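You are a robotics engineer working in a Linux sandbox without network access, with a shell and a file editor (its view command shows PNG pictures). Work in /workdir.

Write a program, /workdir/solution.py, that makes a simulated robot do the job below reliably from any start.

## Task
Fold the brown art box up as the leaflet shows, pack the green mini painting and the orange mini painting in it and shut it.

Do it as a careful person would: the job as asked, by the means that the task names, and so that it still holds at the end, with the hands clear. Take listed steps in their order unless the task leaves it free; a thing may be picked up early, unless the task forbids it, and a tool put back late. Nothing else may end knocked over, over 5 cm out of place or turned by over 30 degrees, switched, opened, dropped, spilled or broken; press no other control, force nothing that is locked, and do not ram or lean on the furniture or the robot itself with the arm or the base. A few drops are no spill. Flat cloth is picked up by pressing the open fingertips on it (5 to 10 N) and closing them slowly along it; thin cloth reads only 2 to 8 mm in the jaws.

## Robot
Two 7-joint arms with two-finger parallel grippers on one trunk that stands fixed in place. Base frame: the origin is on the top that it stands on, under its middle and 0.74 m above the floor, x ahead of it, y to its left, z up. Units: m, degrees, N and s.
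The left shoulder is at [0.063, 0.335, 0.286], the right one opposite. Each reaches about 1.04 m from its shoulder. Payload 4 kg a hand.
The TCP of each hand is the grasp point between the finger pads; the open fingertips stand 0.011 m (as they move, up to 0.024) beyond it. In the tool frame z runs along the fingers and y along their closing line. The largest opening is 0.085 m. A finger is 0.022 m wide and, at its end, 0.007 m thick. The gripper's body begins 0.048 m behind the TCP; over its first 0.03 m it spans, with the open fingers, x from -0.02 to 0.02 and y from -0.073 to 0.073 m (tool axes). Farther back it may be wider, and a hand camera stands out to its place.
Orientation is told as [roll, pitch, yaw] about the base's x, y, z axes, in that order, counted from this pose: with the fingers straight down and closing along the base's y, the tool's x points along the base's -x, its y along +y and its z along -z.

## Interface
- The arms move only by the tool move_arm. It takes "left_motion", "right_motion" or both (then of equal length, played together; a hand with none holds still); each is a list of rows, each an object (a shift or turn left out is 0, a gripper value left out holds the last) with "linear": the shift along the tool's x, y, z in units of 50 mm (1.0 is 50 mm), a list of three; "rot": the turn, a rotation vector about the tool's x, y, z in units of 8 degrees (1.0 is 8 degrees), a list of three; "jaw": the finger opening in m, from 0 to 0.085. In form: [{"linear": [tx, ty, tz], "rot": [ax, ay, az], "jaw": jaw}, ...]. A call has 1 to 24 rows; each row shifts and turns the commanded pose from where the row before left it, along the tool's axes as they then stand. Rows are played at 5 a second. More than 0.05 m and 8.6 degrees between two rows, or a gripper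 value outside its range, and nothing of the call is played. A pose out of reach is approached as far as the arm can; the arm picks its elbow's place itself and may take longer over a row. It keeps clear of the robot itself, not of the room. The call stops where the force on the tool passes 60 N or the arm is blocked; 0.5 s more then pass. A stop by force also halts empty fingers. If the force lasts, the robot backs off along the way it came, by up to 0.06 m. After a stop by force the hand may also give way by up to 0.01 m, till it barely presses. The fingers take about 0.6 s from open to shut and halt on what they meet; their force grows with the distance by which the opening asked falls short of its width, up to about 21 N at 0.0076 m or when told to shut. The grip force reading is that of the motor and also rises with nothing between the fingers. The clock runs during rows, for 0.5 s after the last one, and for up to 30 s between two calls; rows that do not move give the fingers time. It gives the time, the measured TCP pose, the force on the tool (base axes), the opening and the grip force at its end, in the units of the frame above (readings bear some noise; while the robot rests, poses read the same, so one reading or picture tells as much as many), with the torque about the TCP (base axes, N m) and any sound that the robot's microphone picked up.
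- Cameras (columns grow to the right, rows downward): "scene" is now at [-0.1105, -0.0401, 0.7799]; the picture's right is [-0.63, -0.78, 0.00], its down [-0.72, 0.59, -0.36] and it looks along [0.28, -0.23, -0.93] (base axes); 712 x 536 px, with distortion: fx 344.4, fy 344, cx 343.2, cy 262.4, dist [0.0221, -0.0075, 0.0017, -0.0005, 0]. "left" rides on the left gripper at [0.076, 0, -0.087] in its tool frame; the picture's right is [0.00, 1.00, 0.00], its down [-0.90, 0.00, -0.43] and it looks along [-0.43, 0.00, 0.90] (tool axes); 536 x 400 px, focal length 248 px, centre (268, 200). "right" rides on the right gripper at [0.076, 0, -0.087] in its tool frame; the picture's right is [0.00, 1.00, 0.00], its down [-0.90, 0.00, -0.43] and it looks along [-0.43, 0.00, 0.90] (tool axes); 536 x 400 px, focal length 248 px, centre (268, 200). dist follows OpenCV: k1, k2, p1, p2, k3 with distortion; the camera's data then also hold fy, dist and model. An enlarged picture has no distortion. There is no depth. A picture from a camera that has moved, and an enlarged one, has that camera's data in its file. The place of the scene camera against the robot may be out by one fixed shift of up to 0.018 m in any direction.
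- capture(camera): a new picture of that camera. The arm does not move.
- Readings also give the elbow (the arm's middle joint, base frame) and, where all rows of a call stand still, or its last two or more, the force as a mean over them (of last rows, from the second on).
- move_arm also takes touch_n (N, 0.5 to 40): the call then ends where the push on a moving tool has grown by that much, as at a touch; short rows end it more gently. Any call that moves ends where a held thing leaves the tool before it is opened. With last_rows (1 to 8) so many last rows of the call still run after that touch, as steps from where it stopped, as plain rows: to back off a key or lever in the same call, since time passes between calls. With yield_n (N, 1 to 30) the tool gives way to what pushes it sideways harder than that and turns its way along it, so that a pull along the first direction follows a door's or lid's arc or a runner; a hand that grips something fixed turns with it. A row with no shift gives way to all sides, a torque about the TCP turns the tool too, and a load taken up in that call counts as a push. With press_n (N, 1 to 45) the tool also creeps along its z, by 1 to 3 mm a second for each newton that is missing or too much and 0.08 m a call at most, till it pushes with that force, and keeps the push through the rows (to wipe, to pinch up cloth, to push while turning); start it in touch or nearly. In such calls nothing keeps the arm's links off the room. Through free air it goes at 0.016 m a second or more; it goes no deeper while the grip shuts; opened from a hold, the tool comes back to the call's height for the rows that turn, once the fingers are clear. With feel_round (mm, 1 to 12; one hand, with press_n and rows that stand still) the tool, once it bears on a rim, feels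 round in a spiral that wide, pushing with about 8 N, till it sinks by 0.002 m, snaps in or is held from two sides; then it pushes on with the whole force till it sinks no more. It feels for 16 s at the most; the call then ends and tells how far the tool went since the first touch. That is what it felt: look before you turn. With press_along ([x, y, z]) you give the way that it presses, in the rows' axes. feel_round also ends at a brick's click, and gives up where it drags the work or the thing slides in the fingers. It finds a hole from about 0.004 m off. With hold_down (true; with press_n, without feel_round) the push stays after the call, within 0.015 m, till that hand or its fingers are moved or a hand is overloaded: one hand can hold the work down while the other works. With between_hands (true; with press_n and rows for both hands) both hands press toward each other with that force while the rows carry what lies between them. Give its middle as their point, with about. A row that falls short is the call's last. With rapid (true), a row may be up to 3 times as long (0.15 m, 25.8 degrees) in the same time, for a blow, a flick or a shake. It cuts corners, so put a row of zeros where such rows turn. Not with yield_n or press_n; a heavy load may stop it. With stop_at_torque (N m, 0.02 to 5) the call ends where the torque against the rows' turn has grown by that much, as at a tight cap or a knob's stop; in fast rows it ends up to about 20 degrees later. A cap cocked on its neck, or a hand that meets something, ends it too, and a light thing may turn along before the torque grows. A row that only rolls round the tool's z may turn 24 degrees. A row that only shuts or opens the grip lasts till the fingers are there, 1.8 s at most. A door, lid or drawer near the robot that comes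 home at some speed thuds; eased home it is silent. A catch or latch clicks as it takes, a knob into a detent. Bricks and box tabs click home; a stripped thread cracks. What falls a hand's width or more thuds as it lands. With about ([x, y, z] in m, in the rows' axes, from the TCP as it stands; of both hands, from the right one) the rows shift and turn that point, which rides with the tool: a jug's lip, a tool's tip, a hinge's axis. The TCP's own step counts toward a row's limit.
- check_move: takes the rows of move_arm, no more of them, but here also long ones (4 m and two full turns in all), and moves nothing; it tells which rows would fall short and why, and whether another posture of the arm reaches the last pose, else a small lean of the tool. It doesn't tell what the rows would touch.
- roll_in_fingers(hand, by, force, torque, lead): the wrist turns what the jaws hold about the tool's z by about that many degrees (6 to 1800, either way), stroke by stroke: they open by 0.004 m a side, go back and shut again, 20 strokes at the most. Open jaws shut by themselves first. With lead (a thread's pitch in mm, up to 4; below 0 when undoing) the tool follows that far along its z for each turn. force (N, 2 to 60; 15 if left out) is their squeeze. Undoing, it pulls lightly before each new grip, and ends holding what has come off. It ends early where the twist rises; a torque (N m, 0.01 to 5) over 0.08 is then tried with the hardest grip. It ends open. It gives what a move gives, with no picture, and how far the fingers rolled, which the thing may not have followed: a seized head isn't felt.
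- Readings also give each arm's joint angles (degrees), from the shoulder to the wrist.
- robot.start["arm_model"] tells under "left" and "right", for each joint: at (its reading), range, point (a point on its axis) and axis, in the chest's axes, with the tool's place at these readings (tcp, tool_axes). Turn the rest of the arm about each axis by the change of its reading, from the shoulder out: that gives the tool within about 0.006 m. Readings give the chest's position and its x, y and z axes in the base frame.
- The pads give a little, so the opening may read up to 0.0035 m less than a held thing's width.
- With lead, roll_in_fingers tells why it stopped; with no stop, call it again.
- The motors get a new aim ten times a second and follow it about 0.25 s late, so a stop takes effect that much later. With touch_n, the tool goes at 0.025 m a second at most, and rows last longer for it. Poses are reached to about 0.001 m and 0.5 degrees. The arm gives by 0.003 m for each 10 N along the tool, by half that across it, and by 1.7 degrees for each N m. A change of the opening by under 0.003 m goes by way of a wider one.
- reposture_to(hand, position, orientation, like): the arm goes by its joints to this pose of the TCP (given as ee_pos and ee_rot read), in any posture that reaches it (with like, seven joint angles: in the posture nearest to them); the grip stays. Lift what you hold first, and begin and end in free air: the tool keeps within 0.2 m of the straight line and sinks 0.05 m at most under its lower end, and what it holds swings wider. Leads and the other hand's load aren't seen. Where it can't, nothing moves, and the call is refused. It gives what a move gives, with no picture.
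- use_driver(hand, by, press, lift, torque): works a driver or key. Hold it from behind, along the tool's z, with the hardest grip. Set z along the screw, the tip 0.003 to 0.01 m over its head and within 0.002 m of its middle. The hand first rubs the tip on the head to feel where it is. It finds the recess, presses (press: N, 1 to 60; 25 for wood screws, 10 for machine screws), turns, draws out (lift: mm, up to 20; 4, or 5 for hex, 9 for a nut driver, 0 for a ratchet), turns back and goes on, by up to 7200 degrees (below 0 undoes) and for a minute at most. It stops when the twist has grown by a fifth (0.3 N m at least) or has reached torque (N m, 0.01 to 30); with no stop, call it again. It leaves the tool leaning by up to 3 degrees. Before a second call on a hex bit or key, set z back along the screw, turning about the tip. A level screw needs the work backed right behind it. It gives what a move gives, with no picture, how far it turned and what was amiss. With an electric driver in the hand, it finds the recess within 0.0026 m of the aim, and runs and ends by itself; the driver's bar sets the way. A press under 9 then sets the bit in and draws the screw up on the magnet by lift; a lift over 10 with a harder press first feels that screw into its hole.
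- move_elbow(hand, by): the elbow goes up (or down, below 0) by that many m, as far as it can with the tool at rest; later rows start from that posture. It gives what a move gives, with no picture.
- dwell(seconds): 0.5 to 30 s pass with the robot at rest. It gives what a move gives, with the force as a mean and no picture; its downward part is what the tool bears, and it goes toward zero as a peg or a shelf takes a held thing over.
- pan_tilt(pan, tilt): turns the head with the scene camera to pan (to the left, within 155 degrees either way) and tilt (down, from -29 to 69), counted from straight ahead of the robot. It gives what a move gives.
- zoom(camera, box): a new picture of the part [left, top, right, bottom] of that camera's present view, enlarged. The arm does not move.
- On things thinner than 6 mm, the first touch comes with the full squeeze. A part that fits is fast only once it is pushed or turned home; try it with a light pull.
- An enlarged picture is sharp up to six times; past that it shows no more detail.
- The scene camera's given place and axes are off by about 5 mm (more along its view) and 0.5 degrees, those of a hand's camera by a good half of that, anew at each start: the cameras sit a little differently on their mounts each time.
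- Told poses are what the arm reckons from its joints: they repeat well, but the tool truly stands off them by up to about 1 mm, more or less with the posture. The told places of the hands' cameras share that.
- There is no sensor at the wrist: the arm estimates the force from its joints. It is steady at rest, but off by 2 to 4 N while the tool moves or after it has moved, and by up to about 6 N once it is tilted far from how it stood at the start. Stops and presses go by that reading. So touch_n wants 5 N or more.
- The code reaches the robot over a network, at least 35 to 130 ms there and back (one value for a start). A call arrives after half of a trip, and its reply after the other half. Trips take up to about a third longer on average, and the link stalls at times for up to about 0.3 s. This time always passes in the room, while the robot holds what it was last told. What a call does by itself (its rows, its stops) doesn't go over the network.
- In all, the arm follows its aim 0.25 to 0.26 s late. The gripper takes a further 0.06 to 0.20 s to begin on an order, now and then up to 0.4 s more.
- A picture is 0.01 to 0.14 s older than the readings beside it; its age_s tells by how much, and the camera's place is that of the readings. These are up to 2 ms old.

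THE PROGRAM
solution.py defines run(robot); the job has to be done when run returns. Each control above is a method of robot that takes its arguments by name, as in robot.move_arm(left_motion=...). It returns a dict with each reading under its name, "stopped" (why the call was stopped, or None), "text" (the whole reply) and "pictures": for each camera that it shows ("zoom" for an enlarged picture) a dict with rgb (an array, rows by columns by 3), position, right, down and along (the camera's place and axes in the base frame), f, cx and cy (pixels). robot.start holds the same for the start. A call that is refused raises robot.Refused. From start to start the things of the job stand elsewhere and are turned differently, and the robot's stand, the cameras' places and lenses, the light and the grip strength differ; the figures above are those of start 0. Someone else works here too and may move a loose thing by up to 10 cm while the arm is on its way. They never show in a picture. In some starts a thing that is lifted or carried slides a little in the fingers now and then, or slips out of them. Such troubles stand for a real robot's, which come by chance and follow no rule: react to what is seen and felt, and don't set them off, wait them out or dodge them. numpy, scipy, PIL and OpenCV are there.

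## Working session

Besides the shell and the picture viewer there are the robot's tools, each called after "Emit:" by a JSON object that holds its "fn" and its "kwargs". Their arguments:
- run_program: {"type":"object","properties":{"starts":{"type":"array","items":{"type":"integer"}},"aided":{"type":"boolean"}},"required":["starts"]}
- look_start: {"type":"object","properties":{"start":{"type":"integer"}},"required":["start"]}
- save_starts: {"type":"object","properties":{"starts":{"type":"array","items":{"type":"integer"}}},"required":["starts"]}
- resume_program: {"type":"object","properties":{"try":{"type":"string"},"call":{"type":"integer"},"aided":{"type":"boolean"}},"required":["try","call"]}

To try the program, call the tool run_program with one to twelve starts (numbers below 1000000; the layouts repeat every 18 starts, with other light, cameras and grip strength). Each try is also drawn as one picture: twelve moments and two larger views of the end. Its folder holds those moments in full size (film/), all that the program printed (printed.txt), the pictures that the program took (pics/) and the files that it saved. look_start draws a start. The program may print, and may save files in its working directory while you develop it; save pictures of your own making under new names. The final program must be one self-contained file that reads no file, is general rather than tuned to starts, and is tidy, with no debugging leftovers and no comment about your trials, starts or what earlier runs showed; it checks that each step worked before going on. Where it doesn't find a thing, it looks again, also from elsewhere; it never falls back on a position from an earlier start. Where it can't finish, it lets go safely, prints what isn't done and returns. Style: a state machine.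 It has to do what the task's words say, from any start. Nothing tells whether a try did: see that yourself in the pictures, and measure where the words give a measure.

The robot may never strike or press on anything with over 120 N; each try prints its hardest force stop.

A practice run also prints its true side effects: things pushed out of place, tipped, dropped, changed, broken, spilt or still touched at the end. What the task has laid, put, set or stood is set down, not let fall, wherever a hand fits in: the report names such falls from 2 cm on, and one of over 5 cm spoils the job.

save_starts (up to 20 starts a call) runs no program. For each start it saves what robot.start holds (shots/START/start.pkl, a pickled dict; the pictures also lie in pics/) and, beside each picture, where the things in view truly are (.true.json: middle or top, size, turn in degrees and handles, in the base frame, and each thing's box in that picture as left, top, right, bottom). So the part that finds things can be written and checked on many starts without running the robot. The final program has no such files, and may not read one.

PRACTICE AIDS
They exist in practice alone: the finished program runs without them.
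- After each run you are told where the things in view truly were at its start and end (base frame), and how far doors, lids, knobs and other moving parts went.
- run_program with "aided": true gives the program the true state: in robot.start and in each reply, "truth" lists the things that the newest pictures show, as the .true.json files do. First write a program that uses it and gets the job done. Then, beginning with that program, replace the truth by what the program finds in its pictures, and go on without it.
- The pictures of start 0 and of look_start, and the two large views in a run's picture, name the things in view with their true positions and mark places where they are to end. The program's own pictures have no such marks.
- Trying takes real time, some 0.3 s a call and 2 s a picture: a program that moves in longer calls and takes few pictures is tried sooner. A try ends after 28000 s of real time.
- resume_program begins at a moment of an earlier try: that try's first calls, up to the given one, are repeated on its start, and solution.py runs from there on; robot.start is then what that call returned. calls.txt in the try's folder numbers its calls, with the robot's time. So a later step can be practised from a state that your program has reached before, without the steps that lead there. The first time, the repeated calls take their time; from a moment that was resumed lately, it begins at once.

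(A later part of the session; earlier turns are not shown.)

```bash
cd /workdir && cat src/f_job.py
```

```text
# ---------------------------------------------------------------- room on the table

# Rectangles in the box frame: the flat blank, and what the fingers and a camera need around it.
BLANK = [((-268, -67), (162, 67)), ((-227, -107), (0, 107)), ((-114, -120), (119, 120))]
TRAY_ROOM = BLANK + [((-25, -152), (25, 152))]
LID_ROOM = [((-305, -80), (70, 80)), ((-230, -140), (-110, 140))]
BACK_ROOM = [((-270, -80), (70, 80))]
# For each stage: how far the box stands back from the table's edge, and the room that it needs
# clear of other things and of the robot's own posts.
STAGES = {
    "tray": (78, BLANK + [((-115, -165), (115, 165))], TRAY),
    "lid": (35, LID_ROOM, LID_ROOM + [((-385, -50), (-270, 50))]),
    "back": (35, BACK_ROOM, BACK_ROOM + [((-385, -45), (-270, 45))]),
}


def swung(box, angle):
    """The blank turned about the point that stays put when a front ear is pushed sideways."""
    return box.child(-190, 0, angle).child(190)


def blank_course(box, angle, shift, share):
    """The room swept when the blank is dragged by a share of the shift, swung round, and dragged on."""
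    def moved(by, k):
        frame = swung(box, by)
        return Frame(frame.x + k * shift[0], frame.y + k * shift[1], frame.yaw)

    stages = [(0, k) for k in np.linspace(0, share, 6)] + [(a, share) for a in np.linspace(0, angle, 6)]
    stages += [(angle, k) for k in np.linspace(share, 1, 6)]
    finger = moved(0, share).child(80, -np.sign(angle) * 132), [((-15, -12), (15, 12))]
    return [(moved(*stage), BLANK) for stage in stages] + [finger]


# ---------------------------------------------------------------- the job


class Job(Carrier):
    """The states. Each looks first, does what is still missing, and returns the name of the next one."""

    def site(self, setback, room, high_room):
        """The pose at the table's front edge, as near the robot's middle as may be, that leaves room to work."""
        choices = sorted(product(range(-115, -460, -5), range(0, -25, -3)), key=lambda c: -c[0] - 4 * c[1])
        for y, yaw in choices:
            frame = Frame(self.front_edge - setback, y, yaw)
            if room_gap([(frame, room)], self.clutter) > 25 and room_gap([(frame, high_room)], self.posts) > 4:
                return frame
        raise Trouble("there is no room to fold the box")

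    def make_room(self, view, room):
        """Move a painting that lies in the room out of it; returns whether one was in the way."""
        loose = [hue for hue in SLOTS if hue not in self.checked]
        for hue in loose:
            meant = self.paintings[hue]
            self.paintings[hue] = find_painting(view, hue, Grid(meant, (-160, 160), (-160, 160), 2.0)) or meant
        for hue in loose:
            if room_gap(room, painting_points(self.paintings[hue])) < 6:
                self.park(hue, room)
                return True
        return False

    def park(self, hue, room):
        """Lay a painting outside the room and, if there is such a spot, outside that of the later stages too."""
        self.rest()
        needs = {"tray": BLANK, "lid": LID_ROOM, "back": BACK_ROOM, "pack": BACK_ROOM}
        later = [(self.sites[stage], blocks) for stage, blocks in needs.items()]
        room = room + [(self.box, BACK_ROOM if self.tray() else BLANK)]
        plan = self.plan_parking(hue, room + later) or self.plan_parking(hue, room)
        if not plan:
            raise Trouble(f"the {hue} painting cannot be moved out of the way")
        if self.hover(hue, plan[0]):
            self.carry(hue, *plan)
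        self.rest("left")

    def survey(self):
        """Find the blank, calibrate the right and the scene camera on it, and take stock of the table."""
        self.rest()
        scene = self.look("scene")
        rough = search_box(scene, Frame(250, -250), {}, 400, 60)
        for y in (rough.y, -150, -400):
            views = [self.look_down("right", 300, y, camera) for camera in (-90, 90)]
            self.box = rough if y == rough.y else search_box(views[0], Frame(250, y), {}, 300, 60)
            self.box = self.fit(views, calibrate=True)
            if self.box:
                break
        else:
            raise Trouble("the box was not found")
        error = self.box.origin - fit_box([scene], rough, {})[0].origin
        if np.linalg.norm(error) < 30:
            self.mounts["scene"][:3] += error @ scene.place()[1]
        self.front_edge = np.mean([table_edges(view)[0] for view in views])
        self.right_edge = table_edges(scene)[1]
        table = Grid(BASE, (0, self.front_edge), (self.right_edge, 420), 4.0)
        known = silhouette(scene, self.box, {}) + silhouette(scene, rough, {})
        self.clutter = table.points[::2, ::2][clutter(scene, table, known)[::2, ::2] > 0]
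        self.sites = {stage: self.site(*needs) for stage, needs in STAGES.items()}
        self.sites["pack"] = self.sites["back"].child(-58)
        for hue in SLOTS:
            self.find_loose(hue)
        return "place_blank"

    def place_blank(self):
        """Bring the blank to the table's front edge, with its front wall hanging over."""
        view = self.inspect()
        angle = wrap(self.sites["tray"].yaw - self.box.yaw)
        angle *= abs(angle) > 4
        shift = (self.sites["tray"].origin - swung(self.box, angle).origin)[:2]
        if not angle and abs(shift[0]) < 6 and abs(shift[1]) < 9:
            return "calibrate_left"

        def merit(share):
            course = blank_course(self.box, angle, shift, share)
            reach = np.linalg.norm(course[-1][0].origin[:2] - SHOULDER["right"])
            spared = sum(room_gap(course, painting_points(painting)) > 8 for painting in self.paintings.values())
            return min(room_gap(course, self.clutter), 30), min(reach, 230), spared, -share

        share = max((0, 0.25, 0.5, 0.75, 1), key=merit) if angle else 1
        room = blank_course(self.box, angle, shift, share)[:None if angle else -1] + [(self.sites["tray"], TRAY_ROOM)]
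        if self.make_room(view, room):
            return "place_blank"
        if angle and share * np.linalg.norm(shift) < 15:
            self.swing(np.clip(angle, -25, 25))
            self.box = swung(self.box, np.clip(angle, -25, 25))
        else:
            shift *= min(share, 150 / np.linalg.norm(shift))
            self.drag(shift)
            self.box = Frame(*self.box.origin[:2] + 0.9 * shift, self.box.yaw)
        return "place_blank"

    def calibrate_left(self):
        """Calibrate the left camera on the blank, and make the left arm agree with the right one about it."""
        self.rest("right")
        views = [self.look_down("left", self.box.x, self.box.y, camera) for camera in (-90, 90)]
        seen = self.fit(views, calibrate=True)
        if not seen:
            raise Trouble("the left camera did not find the box")
        self.withdraw()
        self.inspect()
        error = self.box.origin - seen.origin
        if np.linalg.norm(error) > 6:
            return "place_blank"
        self.arms.bias["left"] += error
        self.arms.aim["left"] = self.arms.aim["left"]._replace(p=self.arms.aim["left"].p + error)
        return "raise_sides"

    def overbend(self, name, x, room):
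        """Bend a panel unless it is seen to rest at about its angle already."""
        view, rest = self.inspect(x, {name: (0, 100)}), CREASES[name].bend.rest
        if self.folds[name] > rest - 9:
            self.checked.add(name)
            self.folds[name] = rest
        elif not self.make_room(view, [(self.box, room)]):
            self.crease(name)
            self.folds[name] = rest

    def raise_sides(self):
        for hand in SIDE:
            if f"{hand} side" not in self.checked:
                self.folds.update({f"{hand} front ear": -20, f"{hand} back ear": -20})
                self.overbend(f"{hand} side", 0, TRAY_ROOM)
                return "raise_sides"
        return "tuck_ears"

    def tuck_ears(self):
        """An ear that is not folded in sticks out beyond the box, as seen from the far side."""
        for hand in ("right", "left"):
            ears = {1: f"{hand} front ear", -1: f"{hand} back ear"}
            if f"{hand} ears" not in self.checked:
                self.inspect(0, {name: (-35, 90) for name in ears.values()}, -90 * SIDE[hand])
                ends = [end for end in (-SIDE[hand], SIDE[hand]) if self.folds[ears[end]] < 10]
                if ends:
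                    self.fold_ears(hand, ends)
                else:
                    self.checked.add(f"{hand} ears")
                self.folds.update({name: 89 for name in ears.values()})
                return "tuck_ears"
        return "lock_front"

    def lock_front(self):
        """Raise the front wall, fold the inner wall down over the ears and click its tabs into the floor."""
        self.inspect(0, {"front wall": (0, 92)})
        angle = self.folds["front wall"]
        if angle < 28:
            self.curl_front()
            self.folds.update({"front wall": 52, "wall top": 56, "inner wall": 15})
        elif angle < 82:
            self.arms.sounds = ""
            self.gather_front()
            self.click_tabs()
            self.folds.update({"front wall": 89, "wall top": 83, "inner wall": 96})
        elif self.arms.sounds.count("click") < 2 and self.tries["push"] < 1:
            self.tries["push"] += 1
            self.approach(self.on_card(self.back_hold(), 60), self.astride_front(70, 30))
            self.press(self.back_hold(), 25)
            self.click_tabs()
        else:
            self.folds.update({"front wall": 89, "left side": 89, "right side": 89})
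            return "move_forward"
        return "lock_front"

    def slide_to(self, goal, room):
        """Check that the tray stands at the goal, and slide it there if not; returns whether it did."""
        view = self.inspect(-60)
        if self.box.near(goal, 8, 3):
            return True
        ends = [(frame.x, frame.y, frame.yaw) for frame in (self.box, goal)]
        if not self.make_room(view, [(Frame(*stage), BLANK[:2]) for stage in np.linspace(*ends, 5)] + [(goal, room)]):
            self.slide(goal)
        return False

    def move_forward(self):
        """Bring the lid within both arms' reach."""
        return "crease_flap" if self.slide_to(self.sites["lid"], LID_ROOM) else "move_forward"

    def crease_flap(self):
        """Bend the flap while the lid still lies flat, which makes it a handle. Its angle shows only from behind."""
        if not self.make_room(self.inspect(-150), [(self.box, LID_ROOM)]):
            self.crease("flap")
            if fold_angle(self.look("left"), self.box, self.folds, "flap", np.arange(101)) > 30:
                self.folds["flap"] = FLAP_BEND.rest
                return "crease_wings"
        return "crease_flap"

    def crease_wings(self):
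        for hand in SIDE:
            if f"{hand} wing" not in self.checked:
                self.overbend(f"{hand} wing", -150, LID_ROOM)
                return "crease_wings"
        return "move_inward"

    def move_inward(self):
        """Bring the box, now narrower, within the left arm's reach."""
        return "raise_back" if self.slide_to(self.sites["back"], BACK_ROOM) else "move_inward"

    def raise_back(self):
        self.inspect(-60, {"back wall": (0, 90)})
        if self.folds["back wall"] > 35:
            return "move_back"
        self.stand_back()
        self.folds.update({"back wall": 44, "lid": 3})
        return "raise_back"

    def move_back(self):
        """Stand the box wholly on the table."""
        return "pack" if self.slide_to(self.sites["pack"], BACK_ROOM) else "move_back"

    def pack(self):
        """Lay the paintings side by side in the box, or one on the other if the first leaves no room."""
        view = self.inspect()
        for hue in SLOTS:
            if self.find_packed(hue, view):
                self.checked.add(hue)
            elif hue not in self.checked and self.in_box(self.paintings[hue]):
                if self.find_packed(hue, self.inspect(camera=-self.best_side())) or self.in_box(self.find_loose(hue)):
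                    self.checked.add(hue)
        hue = next((hue for hue in SLOTS if hue not in self.checked), None)
        if not self.box.near(self.sites["pack"], 30, 10):
            return "move_back"
        if hue is None:
            return "shut"
        place, floor, first = SLOTS[hue], CARD, self.paintings["green"]
        (x, y), askew = self.box.to_local(first.origin[:2]), abs(wrap(first.yaw - self.box.yaw, 180))
        if hue == "orange" and (y > AGAINST_WALL + 5 or askew > 12):
            if askew < 25 and self.tries["nudge"] < 2:
                self.tries["nudge"] += 1
                self.nudge(x, y)
                return "pack"
            place, floor = np.clip((x, y), (-12, -28), (6, 28)), CARD + PAINTING[2]
        self.rest()
        plan = self.plan_packing(hue, self.paintings[hue], self.box, place)
        if not plan:
            self.park(hue, [])
        elif self.hover(hue, plan[0]):
            self.carry(hue, *plan, floor=floor)
        return "pack"

    def shut(self):
        self.inspect()
        if not self.box.near(self.sites["pack"], 30, 10):
            return "move_back"
        self.shut_lid()
        self.folds.update({"back wall": 89, "lid": 91, "flap": 89})
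        return "check_shut"

    def check_shut(self):
        """Look from the side at whether the lid stays down, and hides the paintings, with the hands away."""
        self.withdraw()
        self.arms.wait(3)
        with suppress(Trouble):
            view = self.inspect(0, {"lid": (30, 95)})
            if self.folds["lid"] >= 84 and not any(self.find_packed(hue, view) for hue in SLOTS):
                self.rest()
                return "done"
        self.folds.update(SPRUNG_LID)
        return "shut"

    def let_go(self):
        """Set down whatever is held and take the hands off the work, the one that holds the box down last."""
        arms = self.arms
        carrier, arms.carrying = arms.carrying, None
        arms.aim = {hand: arms.pose(hand) for hand in SIDE}
        for hand in (OTHER[self.holder], self.holder):
            with suppress(Trouble):
                if hand == carrier and arms.opening(hand) > 10:
                    arms.go(hand, raised(arms.aim[hand], 5 - arms.aim[hand].p[2]), step=4, touch_n=6)
            with suppress(Trouble):
                arms.go(hand, *[arms.aim[hand]._replace(jaw=min(85, arms.opening(hand) + 10))] * 3)
                arms.go(hand, raised(arms.aim[hand], max(0, CLEAR_OF_LID - arms.aim[hand].p[2])), step=25)
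        for hand in ("right", "left"):
            try:
                self.rest(hand)
            except (Trouble, self.robot.Refused):
                arms.reposture(hand, REST[hand])


# Each state, how often it may be entered, and what is left undone if the job ends there.
STATES = {
    "survey": (3, "finding the things"),
    "place_blank": (20, "laying the blank ready"),
    "calibrate_left": (4, "laying the blank ready"),
    "raise_sides": (12, "raising the sides"),
    "tuck_ears": (8, "folding the ears in"),
    "lock_front": (8, "locking the front wall"),
    "move_forward": (8, "folding the lid"),
    "crease_flap": (7, "folding the lid"),
    "crease_wings": (12, "folding the lid"),
    "move_inward": (6, "raising the back wall"),
    "raise_back": (5, "raising the back wall"),
    "move_back": (9, "packing the paintings"),
    "pack": (18, "packing the paintings"),
    "shut": (4, "shutting the lid"),
    "check_shut": (5, "shutting the lid"),
}


def run(robot):
    job, state, entries = Job(robot), "survey", Counter()
    while state != "done" and entries[state] < STATES[state][0]:
        entries[state] += 1
        try:
            state = getattr(job, state)()
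        except (Trouble, robot.Refused) as trouble:
            print(f"Trouble in {state}: {trouble}")
            job.let_go()
    if state == "done":
        print("The box is folded, packed and shut.")
    else:
        job.let_go()
        undone = [task for _, task in list(STATES.values())[list(STATES).index(state):]]
        print("Not done:", ", ".join(dict.fromkeys(undone)))
```

View /tmp/ends_a.png

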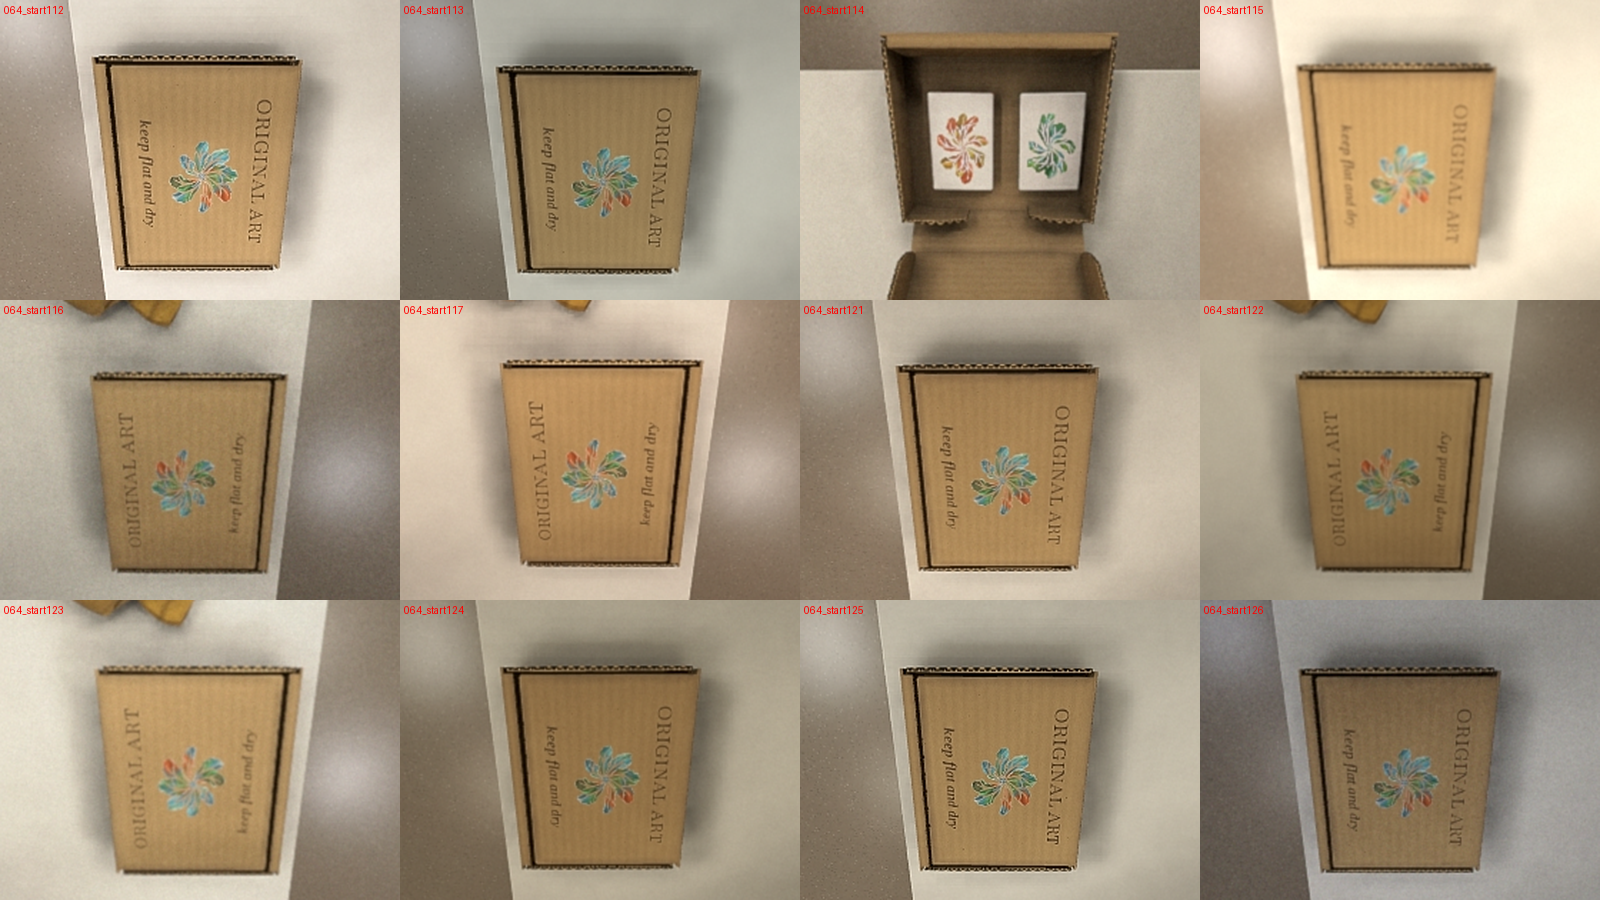

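```bash
cd /workdir && ls runs/064_start114 runs/064_start114/film && ls runs/064_start114/pics | sort -n | tail -40 | grep png && tail -60 runs/064_start114/calls.txt | cut -c1-220 && cat runs/064_start114/printed.txt
```

```text
runs/064_start114:
calls.txt
film
film.png
pics
printed.txt
solution.py

runs/064_start114/film:
00_0s.png
01_24s.png
02_65s.png
03_93s.png
04_134s.png
05_195s.png
06_276s.png
07_385s.png
08_530s.png
09_624s.png
10_733s.png
11_842s.png
330_right.png
350_right.png
352_right.png
361_right.png
363_right.png
367_right.png
378_right.png
387_right.png
393_right.png
405_right.png
407_right.png
433_right.png
437_right.png
439_right.png
447_right.png
449_right.png
451_right.png
459_right.png
461_right.png
463_right.png
363 720.9 s move_arm
364 722.2 s move_arm
365 725.2 s move_arm
366 727.6 s move_arm
367 730.2 s move_arm
368 731.2 s move_arm
369 732.6 s move_arm
370 735.0 s move_arm
371 739.0 s move_arm
372 740.6 s move_arm
373 743.0 s move_arm
374 743.8 s move_arm
375 746.8 s move_arm
376 748.4 s move_arm
377 750.2 s move_arm
378 751.6 s move_arm
379 754.1 s move_arm
380 757.5 s move_arm
381 762.7 s move_arm
382 763.5 s move_arm
383 767.1 s move_arm
384 767.2 s capture
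385 773.1 s move_arm
386 777.3 s reposture_to
387 777.4 s capture
388 781.0 s move_arm
389 781.1 s capture
390 783.0 s move_arm
391 783.8 s move_arm
392 784.9 s move_arm
393 785.7 s move_arm
394 789.9 s move_arm
395 793.4 s move_arm
396 798.0 s reposture_to
397 798.1 s capture
398 804.0 s move_arm
399 804.1 s capture
400 807.8 s move_arm
401 807.9 s capture
402 809.7 s move_arm
403 810.5 s move_arm
404 811.7 s move_arm
405 812.5 s move_arm
406 815.9 s move_arm
407 819.4 s move_arm
408 819.5 s capture
409 825.4 s move_arm
410 825.5 s capture
411 829.1 s move_arm
412 829.2 s capture
413 831.0 s move_arm
414 831.8 s move_arm
415 833.0 s move_arm
416 833.8 s move_arm
417 837.2 s move_arm
418 838.1 s move_arm
419 839.3 s move_arm
420 840.1 s move_arm
421 841.3 s move_arm
422 842.1 s move_arm
Trouble in lock_front: the inner wall's edge caught on a finger
Trouble in shut: the lid did not go down
Trouble in shut: the box was not found
Trouble in shut: the box was not found
Trouble in shut: the box was not found
Not done: shutting the lid
```

```bash
cd /workdir && python3 - <<'E'
from PIL import Image, ImageDraw
r='runs/064_start114/'
names=['pics/393_right.png','pics/405_right.png','pics/407_right.png','pics/433_right.png','pics/437_right.png','pics/439_right.png']
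sheet=Image.new('RGB',(536*3,800))
for i,n in enumerate(names):
    im=Image.open(r+n).convert('RGB'); ImageDraw.Draw(im).text((4,4),n,fill='red'); sheet.paste(im,(i%3*536,i//3*400))
sheet.save('/tmp/s.png')
E
cat src/c_bench.py; sed -n '/def shut_lid/,$p' src/d_fold.py
```

```text
# ---------------------------------------------------------------- looking at the work

REST = {"left": BASE.tip(400, 380, 250, attitude(0), 85), "right": BASE.tip(420, -560, 250, attitude(0), 85)}
POSTS = [((0, 0), 62), (SHOULDER["left"], 52), (SHOULDER["right"], 52)]
CLUTTER_HEIGHT = 60.0
CLEAR_OF_LID = 240.0


def painting_points(painting):
    return painting.to_base(np.array(list(product((-0.5, 0, 0.5), repeat=2))) * PAINTING[:2])


def at_heights(points, heights):
    return np.array([(x, y, z) for z in heights for x, y in points]).reshape(-1, 3)


class Bench:
    """Knows where the table, the box and the paintings are, and keeps that up to date by looking."""

    def __init__(self, robot):
        self.robot, self.arms = robot, Arms(robot)
        self.mounts = {camera: np.zeros(6) for camera in MOUNT_ERROR}
        self.box, self.folds, self.paintings = None, {}, {}
        self.checked, self.tries, self.holder = set(), Counter(), "left"
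        self.front_edge = self.right_edge = None
        self.sites = {}
        self.clutter = np.empty((0, 2))
        self.posts = np.array([middle + radius * unit(a) for middle, radius in POSTS for a in range(0, 360, 20)])

    def look(self, camera):
        shot = dict(self.arms.take(self.robot.capture(camera=camera))["pictures"][camera])
        shot["position"] = np.asarray(shot["position"], float) + self.arms.bias.get(camera, 0) / 1000
        return View(camera, shot, self.mounts)

    def look_down(self, hand, x, y, camera):
        """A picture by a hand's camera from high over a point of the table, or as near it as is handy."""
        arm = np.array([x, y]) - SHOULDER[hand]
        lean = np.degrees(np.arcsin(max(0, 285 - np.linalg.norm(arm)) / 334))
        arm *= min(1, 650 / np.linalg.norm(arm))
        self.arms.fly(190, **{hand: BASE.tip(*SHOULDER[hand] + arm, 220, attitude(camera, lean, bearing(arm)), 85)})
        return self.look(hand)

    def rest(self, *hands):
        self.arms.fly(CLEAR_OF_LID, **{hand: REST[hand] for hand in hands or SIDE
                                       if np.linalg.norm(self.arms.aim[hand].p - REST[hand].p) > 5})

    def stand_by(self, poses):
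        """Take hands to their waiting places beside the box, turned about as in the poses."""
        places = {"left": (340, self.box.y + 260), "right": (420, self.box.y - 200)}
        self.arms.fly(170, **{hand: BASE.tip(*places[hand], 150, attitude(bearing(pose.R[:, 0])))
                              for hand, pose in poses.items()})

    def withdraw(self):
        """Get the left hand out of the right one's way."""
        if self.arms.aim["left"].p[1] < self.box.y + 250:
            for hand in ("right", "left"):
                self.stand_by({hand: self.arms.aim[hand]})

    def fit(self, views, skip=(), calibrate=False):
        """The box's pose from the views, searched for more widely if it is not where it was; or None."""
        mounts = dict(self.mounts)
        for span, yaw_span in ((0, 0), (40, 9), (160, 45)):
            guess = search_box(views[0], self.box, self.folds, span, yaw_span) if span else self.box
            box, agreement = fit_box(views, guess, self.folds, skip)
            if calibrate:
                box, agreement = fit_box(views, box, self.folds, skip, calibrate)
            if agreement > 0.6:
                return box
            self.mounts.update(mounts)
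        return None

    def best_side(self):
        """The camera's bearing from which the box is seen against the bare table."""
        return 90 if gap(self.box.to_local(self.clutter), [((-250, 0), (70, 150))]) == 0 else -90

    def inspect(self, x=0, panels=None, camera=None):
        """Find the box anew from over its point x, and measure the folds of the panels (name: range)."""
        panels, first = panels or {}, camera or self.best_side()
        loose = {*panels, "back wall"} if 10 < self.folds.get("back wall", 0) < 80 else set(panels)
        unsure = [name for name in PANELS if lineage(name) & loose]
        self.withdraw()
        for camera in (first, -first, 0):
            view = self.look_down("right", *self.box.to_base([x, -camera / 9]), camera)
            for _ in range(2):
                box = self.fit([view], unsure)
                for name, (low, high) in panels.items():
                    self.folds[name] = fold_angle(view, box or self.box, self.folds, name, np.arange(low, high + 1))
                if box:
                    self.box = box
                    return view
        raise Trouble("the box was not found")

    def find_loose(self, hue):
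        """Search the table for a painting, from one viewpoint after another."""
        grid = Grid(BASE, (-60, self.front_edge + 20), (self.right_edge - 20, 400), 2.0)
        for y in (None, -200, 100, -450, -650):
            view = self.look("scene") if y is None else self.look_down("right", 370, y, 0)
            found = find_painting(view, hue, grid) or find_painting(self.look("scene"), hue, grid)
            if found:
                self.paintings[hue] = found
                return found
            self.rest("left")
        raise Trouble(f"the {hue} painting was not found")

    def obstacles(self, but, box, folds):
        """Points on everything that a hand must keep clear of, but for one painting."""
        points = [at_heights(self.clutter, (20, CLUTTER_HEIGHT)), at_heights(self.posts, range(10, 340, 30))]
        points += [at_heights(painting_points(painting), [PAINTING[2]]) for hue, painting in self.paintings.items()
                   if hue != but and np.linalg.norm(painting.origin - box.origin) > 70]
        for corners in slabs(folds).values():
            if corners[:, 2].max() > 3 * CARD:
                face = corners[len(corners) // 2:]
                points += [box.to_base(np.linspace(a, b, 9)) for a, b in zip(face, np.roll(face, 1, 0))]
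        return np.concatenate(points)


    def shut_lid(self):
        """The left hand lowers the lid while the right one steers the flap in behind the front wall."""
        def on_wall(above):
            return self.box.tip(72.1, 0, 43.3 + above, attitude(0, 35))

        def on_lid(slope, radius=None, depth=0):
            x, z = LID_HINGE + (radius or lever) * unit(slope) + (1.5 - depth) * unit(slope + 90)
            return self.box.tip(x - FINGER_HALF, 0, z, attitude(180))

        def tucker(x, z):
            return self.box.tip(x, 0, z, attitude(0, 15), inner_edge=True)

        def on_flap(slope, bend, radius=23, out=0):
            hinge = LID_HINGE + 122.5 * unit(slope) - (slack, 0)
            x, z = hinge + radius * unit(slope - bend) + (1.5 + out) * unit(slope - bend + 90)
            return tucker(x, max(z, 50))

        go, move, behind = self.arms.go, self.arms.move, self.box.tip(-140, 0, 70, attitude(180))
        # A lid that was down before is limp: it must be pressed nearer its hinge, and the back wall lags behind.
        upright = self.folds["lid"] < SPRUNG_LID["lid"]
        lever, slack = (36, 0) if upright else (20, 6)
        self.approach(self.box.tip(-215, 0, 215, attitude(180)), on_wall(35), CLEAR_OF_LID, elbow_out=True)
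        move({"left": [self.box.tip(-215, 0, 85, attitude(180))], "right": [on_wall(4)]})
        self.holder = "right"
        go("right", on_wall(-7), step=3)
        if self.arms.lag("right")[2] < 1.5:
            raise Trouble("the front wall was not felt under the fingers")
        if upright:
            go("left", *[self.behind_lid(angle, 180, 0, 22) for angle in range(40, 96, 5)])
            go("left", *[on_lid(*stage) for stage in TIP_OVER])
        else:
            go("left", behind, on_lid(40), step=10)
        self.folds.update(SPRUNG_LID)
        self.holder = "left"
        go("right", on_wall(10), tucker(95, 60), tucker(95, 110), step=10)
        go("left", on_lid(34, depth=0.5), on_lid(28, depth=1))
        go("right", on_flap(28, 50, 25, 5), on_flap(28, 60), step=10)
        go("right", *[on_flap(28, bend) for bend in range(65, 106, 5)])
        slopes = range(27, 10, -1)
        move({"left": [on_lid(slope, depth=1.5 if slope > 17 else 2) for slope in slopes],
              "right": [on_flap(slope, 105 - 1.5 * max(0, 18 - slope)) for slope in slopes]})
        go("right", tucker(75, 52), tucker(80, 80), step=10)
        go("left", on_lid(5, depth=2), on_lid(0, depth=3), step=1)
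        if self.arms.lag("left")[2] > 5:
            go("right", tucker(120, 80))
            go("left", on_lid(40), behind, step=10)
            raise Trouble("the lid did not go down")
        go("right", tucker(45, 70), tucker(45, 55), step=10)
        go("right", tucker(45, 44), step=2)
        self.arms.wait(4)
        move({"left": [on_lid(0, depth=-30)], "right": [tucker(45, 80)]}, step=8)
```

View /tmp/s.png

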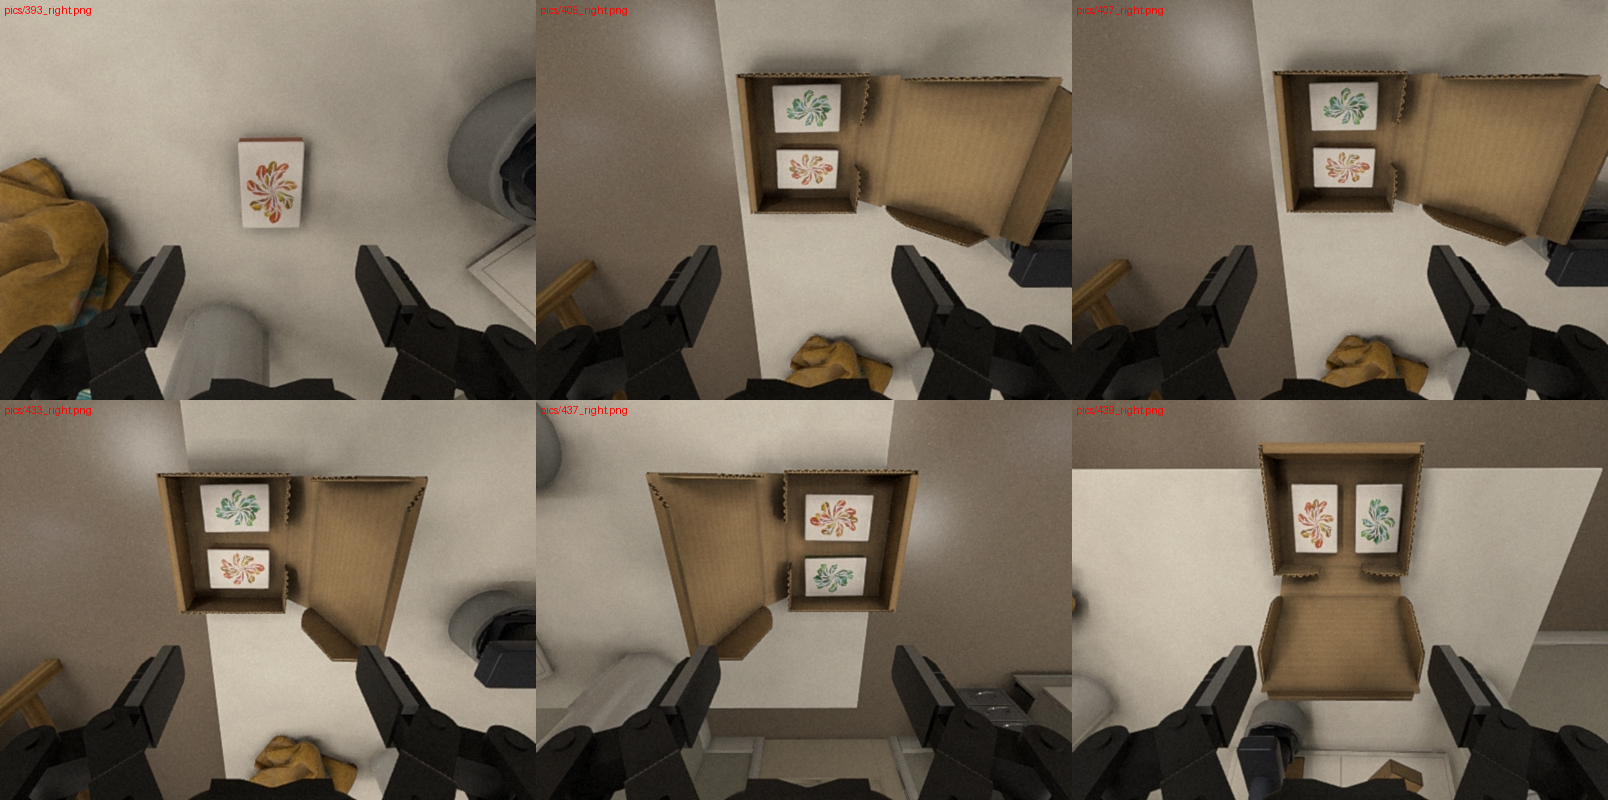

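```bash
cd /workdir && sed -n 335,385p runs/064_start114/calls.txt | cut -c1-120; cat dev/hook_w.py; cat dev/mk.sh; cat src/z_dbg.py; cat dev/off.py; ls dev/st103* ; grep -n "TIP_OVER\|LID_HINGE\|SPRUNG_LID\|OPEN_BOX" src/*.py
```

```text
335 663.3 s move_arm
336 665.3 s move_arm
337 666.1 s move_arm
338 667.3 s move_arm
339 670.8 s move_arm
340 670.9 s capture
341 675.6 s move_arm
342 676.4 s move_arm
343 676.5 s check_move
344 681.9 s move_arm
345 682.9 s move_arm
346 683.0 s capture
347 685.0 s move_arm
348 686.5 s move_arm
349 688.4 s move_arm
350 693.5 s move_arm
351 695.4 s move_arm
352 698.1 s move_arm
353 699.3 s move_arm
354 700.4 s move_arm
355 701.4 s move_arm
356 705.0 s move_arm
357 705.1 s capture
358 707.4 s move_arm
359 707.4 s capture
360 712.7 s move_arm
361 715.9 s move_arm
362 718.9 s move_arm
363 720.9 s move_arm
364 722.2 s move_arm
365 725.2 s move_arm
366 727.6 s move_arm
367 730.2 s move_arm
368 731.2 s move_arm
369 732.6 s move_arm
370 735.0 s move_arm
371 739.0 s move_arm
372 740.6 s move_arm
373 743.0 s move_arm
374 743.8 s move_arm
375 746.8 s move_arm
376 748.4 s move_arm
377 750.2 s move_arm
378 751.6 s move_arm
379 754.1 s move_arm
380 757.5 s move_arm
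381 762.7 s move_arm
382 763.5 s move_arm
383 767.1 s move_arm
384 767.2 s capture
385 773.1 s move_arm
WATCH={'shut_lid':'scene'}
LIMIT['shut']=1
#!/bin/bash
# usage: dev/mk.sh [STOP|-] [state pickle] [hook file] : build the debug version
cd /workdir; cat src/[a-f]_*.py src/z_dbg.py > solution.py
[ -n "$1" ] && [ "$1" != - ] && echo "STOP='$1'" >> solution.py
[ -n "$2" ] && echo "RESUME='$(base64 -w0 $2)'" >> solution.py && echo "CALL0=$((10#$(basename $2 .pkl | cut -d_ -f2)))" >> solution.py
[ -n "$3" ] && cat $3 >> solution.py
python3 -m py_compile solution.py


# ================================================================ DEV ONLY
import json as _json, pickle as _pickle, base64 as _b64, traceback as _tb, time as _time
np.set_printoptions(precision=1, suppress=True, linewidth=200)
STOP = None; RESUME = None; HOOK = None; CALL0 = 0; WATCH = {}
LIMIT = dict(trouble=4, raise_sides=8, tuck_ears=8, lock_front=6, move_forward=5, crease_flap=4, crease_wings=9, move_inward=4, raise_back=3, move_back=7, pack=10, shut=3)
def LOG(*a):
    with open('log.txt', 'a') as f: print(*a, file=f)
class Spy:
    def __init__(s, robot):
        s.r = robot; s.start = robot.start; s.Refused = robot.Refused; s.truth = {}; s.now = {}; s.n = 0; s.calls = CALL0; s.t = 0; s.job = None
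        s.note(robot.start)
    def where(s):
        return '>'.join(f"{f.name}:{f.lineno}" for f in _tb.extract_stack()[:-2] if f.name not in ('move', 'go', 'call', 'note', 'run', '_run', 'state', '<module>', 'take') and 'solution' in f.filename)
    def note(s, r):
        s.t = r.get('time_s', s.t)
        if r.get('pictures') and r.get('truth') is not None:
            s.now = {t['name'].replace('brown art box ', ''): t for t in r['truth']}; s.truth.update(s.now)
        if r.get('heard'): LOG('   heard', r['heard'], s.where())
        if r.get('stopped'): LOG('   stopped', r['stopped'][:90], s.where())
        if 'out of reach' in r['text']: LOG('   >>', [l[:200] for l in r['text'].split('\n') if 'reach' in l], s.where())
        return r
    def angles(s):
        b = s.now.get('brown art box'); sw = {'l': 'r', 'r': 'l'}
        name = lambda k: ''.join(sw.get(w[0], w[0]) if w in ('left', 'right') else w[0] for w in k.split())
        o = ' '.join(f"{name(k)}={v['now']:.0f}" for k, v in sorted(s.now.items()) if 'now' in v and abs(v['now']) > 0.5)
        o += f" box {b['centre'][0]*1000:.0f},{b['centre'][1]*1000:.0f},{b['yaw']-90:.0f} t{b['tilt']}" if b else ''
        for h in ('green', 'orange'):
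            t = s.now.get(h + ' mini painting')
            if t: o += f" {h[0]}({t['centre'][0]*1000:.0f},{t['centre'][1]*1000:.0f},{t['centre'][2]*1000:.0f},{wrap(t['yaw']-90,180):.0f},t{t['tilt']})"
        return o
    def __getattr__(s, k):
        f = getattr(s.r, k)
        def call(**kw):
            r = s.note(f(**kw)); s.calls += 1
            if s.calls > CALL0 + 700: raise _Stop
            if k in ('move_arm', 'dwell', 'reposture_to') and s.job:
                with open('moves.txt', 'a') as o:
                    print(s.calls, round(s.t), s.where(), *[f"| {h[0]} {np.array(r[h+'_ee_pos'])*1000} F{np.array(r[h+'_wrist_force'])} w{r[h+'_grip_width']*1000:.1f}" for h in SIDE], '|| J', *[np.round(r[h+'_joint angles']).astype(int) for h in SIDE], file=o)
                w = s.where().split('>')
                cam = [c for n, c in WATCH.items() if any(x.startswith(n + ':') for x in w[-2:]) and not w[-1].startswith(('travel', 'approach'))]
                if cam:
                    s.note(s.r.capture(camera=cam[0])); s.calls += 1
                    LOG('     @', s.calls, w[-1], *[f"{h[0]} {s.job.box.to_local(np.array(r[h+'_ee_pos'])*1000)} F{np.array(r[h+'_wrist_force'])} w{r[h+'_grip_width']*1000:.1f}" for h in SIDE if h in cam or cam[0] == 'scene'], s.angles())
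            if k in ('capture', 'zoom'):
                s.n += 1; (c, p), = r['pictures'].items()
                _json.dump({'where': s.where(), 'call': s.calls, 'cam': c, 'position': [float(v) for v in p['position']], 'truth': r.get('truth'), 't': s.t}, open(f'note_{s.n:03d}.json', 'w'))
            return r
        return call
class _Stop(BaseException): pass
_run, _Job = run, Job
def run(robot):
    global Job
    spy = Spy(robot); first = [None]; seen = Counter()
    class Job(_Job):
        def __init__(j, r):
            _Job.__init__(j, r); spy.job = j
            if RESUME:
                d = _pickle.loads(_b64.b64decode(RESUME)); first[0] = d.pop('state'); a = d.pop('arms')
                fr = lambda v: Frame(*v); j.__dict__.update(d); j.box = j.box and fr(j.box)
                j.paintings = {k: fr(v) for k, v in j.paintings.items()}; j.sites = {k: fr(v) for k, v in j.sites.items()}
                j.checked |= d.get('finished', set()); j.arms.bias, j.arms.sounds = a; j.arms.aim = {h: j.arms.pose(h) for h in SIDE}
        def inspect(j, *a, **k):
            v = _Job.inspect(j, *a, **k); P = (a[1] if len(a) > 1 else None) or {}
            LOG(f"   saw {j.box.x:.1f},{j.box.y:.1f},{j.box.yaw:.1f}", *[f"{n}={j.folds[n]:.0f}" for n in P], '| true', spy.angles()); return v
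        def carry(j, hue, grip, goal, **k):
            LOG('   carry', hue, grip, j.paintings[hue], '->', goal, '| true', spy.angles()); return _Job.carry(j, hue, grip, goal, **k)
        def nudge(j, x, y): LOG('   nudge', round(x), round(y)); _Job.nudge(j, x, y)
        def drag(j, d): LOG('   drag', d); _Job.drag(j, d)
        def swing(j, d): LOG('   swing', round(d, 1)); _Job.swing(j, d)
    def wrapped(name):
        def state(j):
            if first[0]:
                n, first[0] = first[0], None
                if HOOK: HOOK(j, spy)
                return n
            tup = lambda f: f and (f.x, f.y, f.yaw)
            d = {k: v for k, v in j.__dict__.items() if k not in ('robot', 'arms')}
            d.update(state=name, box=tup(j.box), paintings={k: tup(v) for k, v in j.paintings.items()}, sites={k: tup(v) for k, v in j.sites.items()}, arms=(j.arms.bias, j.arms.sounds))
            _pickle.dump(d, open(f'state_{spy.calls:04d}.pkl', 'wb'))
            LOG(f'{name} call {spy.calls} t {spy.t:.0f}')
            seen[name] += 1
            if name == STOP or seen[name] > LIMIT.get(name, 99): raise _Stop
            try: nxt = getattr(_Job, name)(j)
            except Exception as e:
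                LOG('   TROUBLE', repr(e)); seen['trouble'] += 1
                if seen['trouble'] > LIMIT['trouble']: raise _Stop
                raise
            if name == 'survey': LOG('   edges', j.front_edge, j.right_edge, {k: v for k, v in j.sites.items()}, j.paintings, j.mounts)
            if name == 'calibrate_left': LOG('   bias', j.arms.bias['left'], j.mounts['left'])
            return nxt
        return state
    for name in STATES: setattr(Job, name, wrapped(name))
    try: _run(spy)
    except _Stop: print('stopped at', STOP)
    LOG('end t', round(spy.t))
"""Rebuild the right camera's calibration from an unaided try's pictures."""
import sys,glob,json,pickle,numpy as np
from PIL import Image
sys.path.insert(0,'/workdir/dev'); from pk import S
def view(p, mounts):
    d=json.load(open(p[:-4]+'.json')); d['rgb']=np.array(Image.open(p).convert('RGB'))
    return S.View(p.split('_')[-1][:-4], d, mounts)
def job(run):
    class R: pass
    R.start=pickle.load(open('/workdir/shots/0/start.pkl','rb')); R.Refused=KeyError; j=S.Job(R)
    pics=sorted(glob.glob(run+'/pics/*.png')); sc=view([p for p in pics if 'scene' in p][1], j.mounts)
    j.box=S.search_box(sc,S.Frame(250,-250),{},400,60)
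    j.box=j.fit([view(p,j.mounts) for p in [p for p in pics if 'right' in p][1:3]],calibrate=True)
    return j,[p for p in pics if 'right' in p]
state_0406.pkl
src/b_vision.py:39:OPEN_BOX = {"front wall": 89, "wall top": 83, "inner wall": 96, "back wall": 44, "lid": 3, "flap": 58,
src/b_vision.py:42:SPRUNG_LID = {"back wall": 52, "lid": 50, "flap": 58}
src/d_fold.py:32:TIP_OVER = [(80, 98), (75, 90), (70, 80), (65, 70), (60, 60), (55, 52), (50, 45), (45, 40), (40, 36)]
src/d_fold.py:34:FRONT_HINGE, BACK_HINGE, LID_HINGE = np.array([(66.5, 1.5), (-66.5, 1.5), (-66.5, 44.5)])
src/d_fold.py:258:            x, z = LID_HINGE + (radius or lever) * unit(slope) + (1.5 - depth) * unit(slope + 90)
src/d_fold.py:265:            hinge = LID_HINGE + 122.5 * unit(slope) - (slack, 0)
src/d_fold.py:271:        upright = self.folds["lid"] < SPRUNG_LID["lid"]
src/d_fold.py:281:            go("left", *[on_lid(*stage) for stage in TIP_OVER])
src/d_fold.py:284:        self.folds.update(SPRUNG_LID)
src/e_carry.py:70:        obstacles = self.obstacles(hue, box, OPEN_BOX)
src/f_job.py:293:        self.folds.update(SPRUNG_LID)
```

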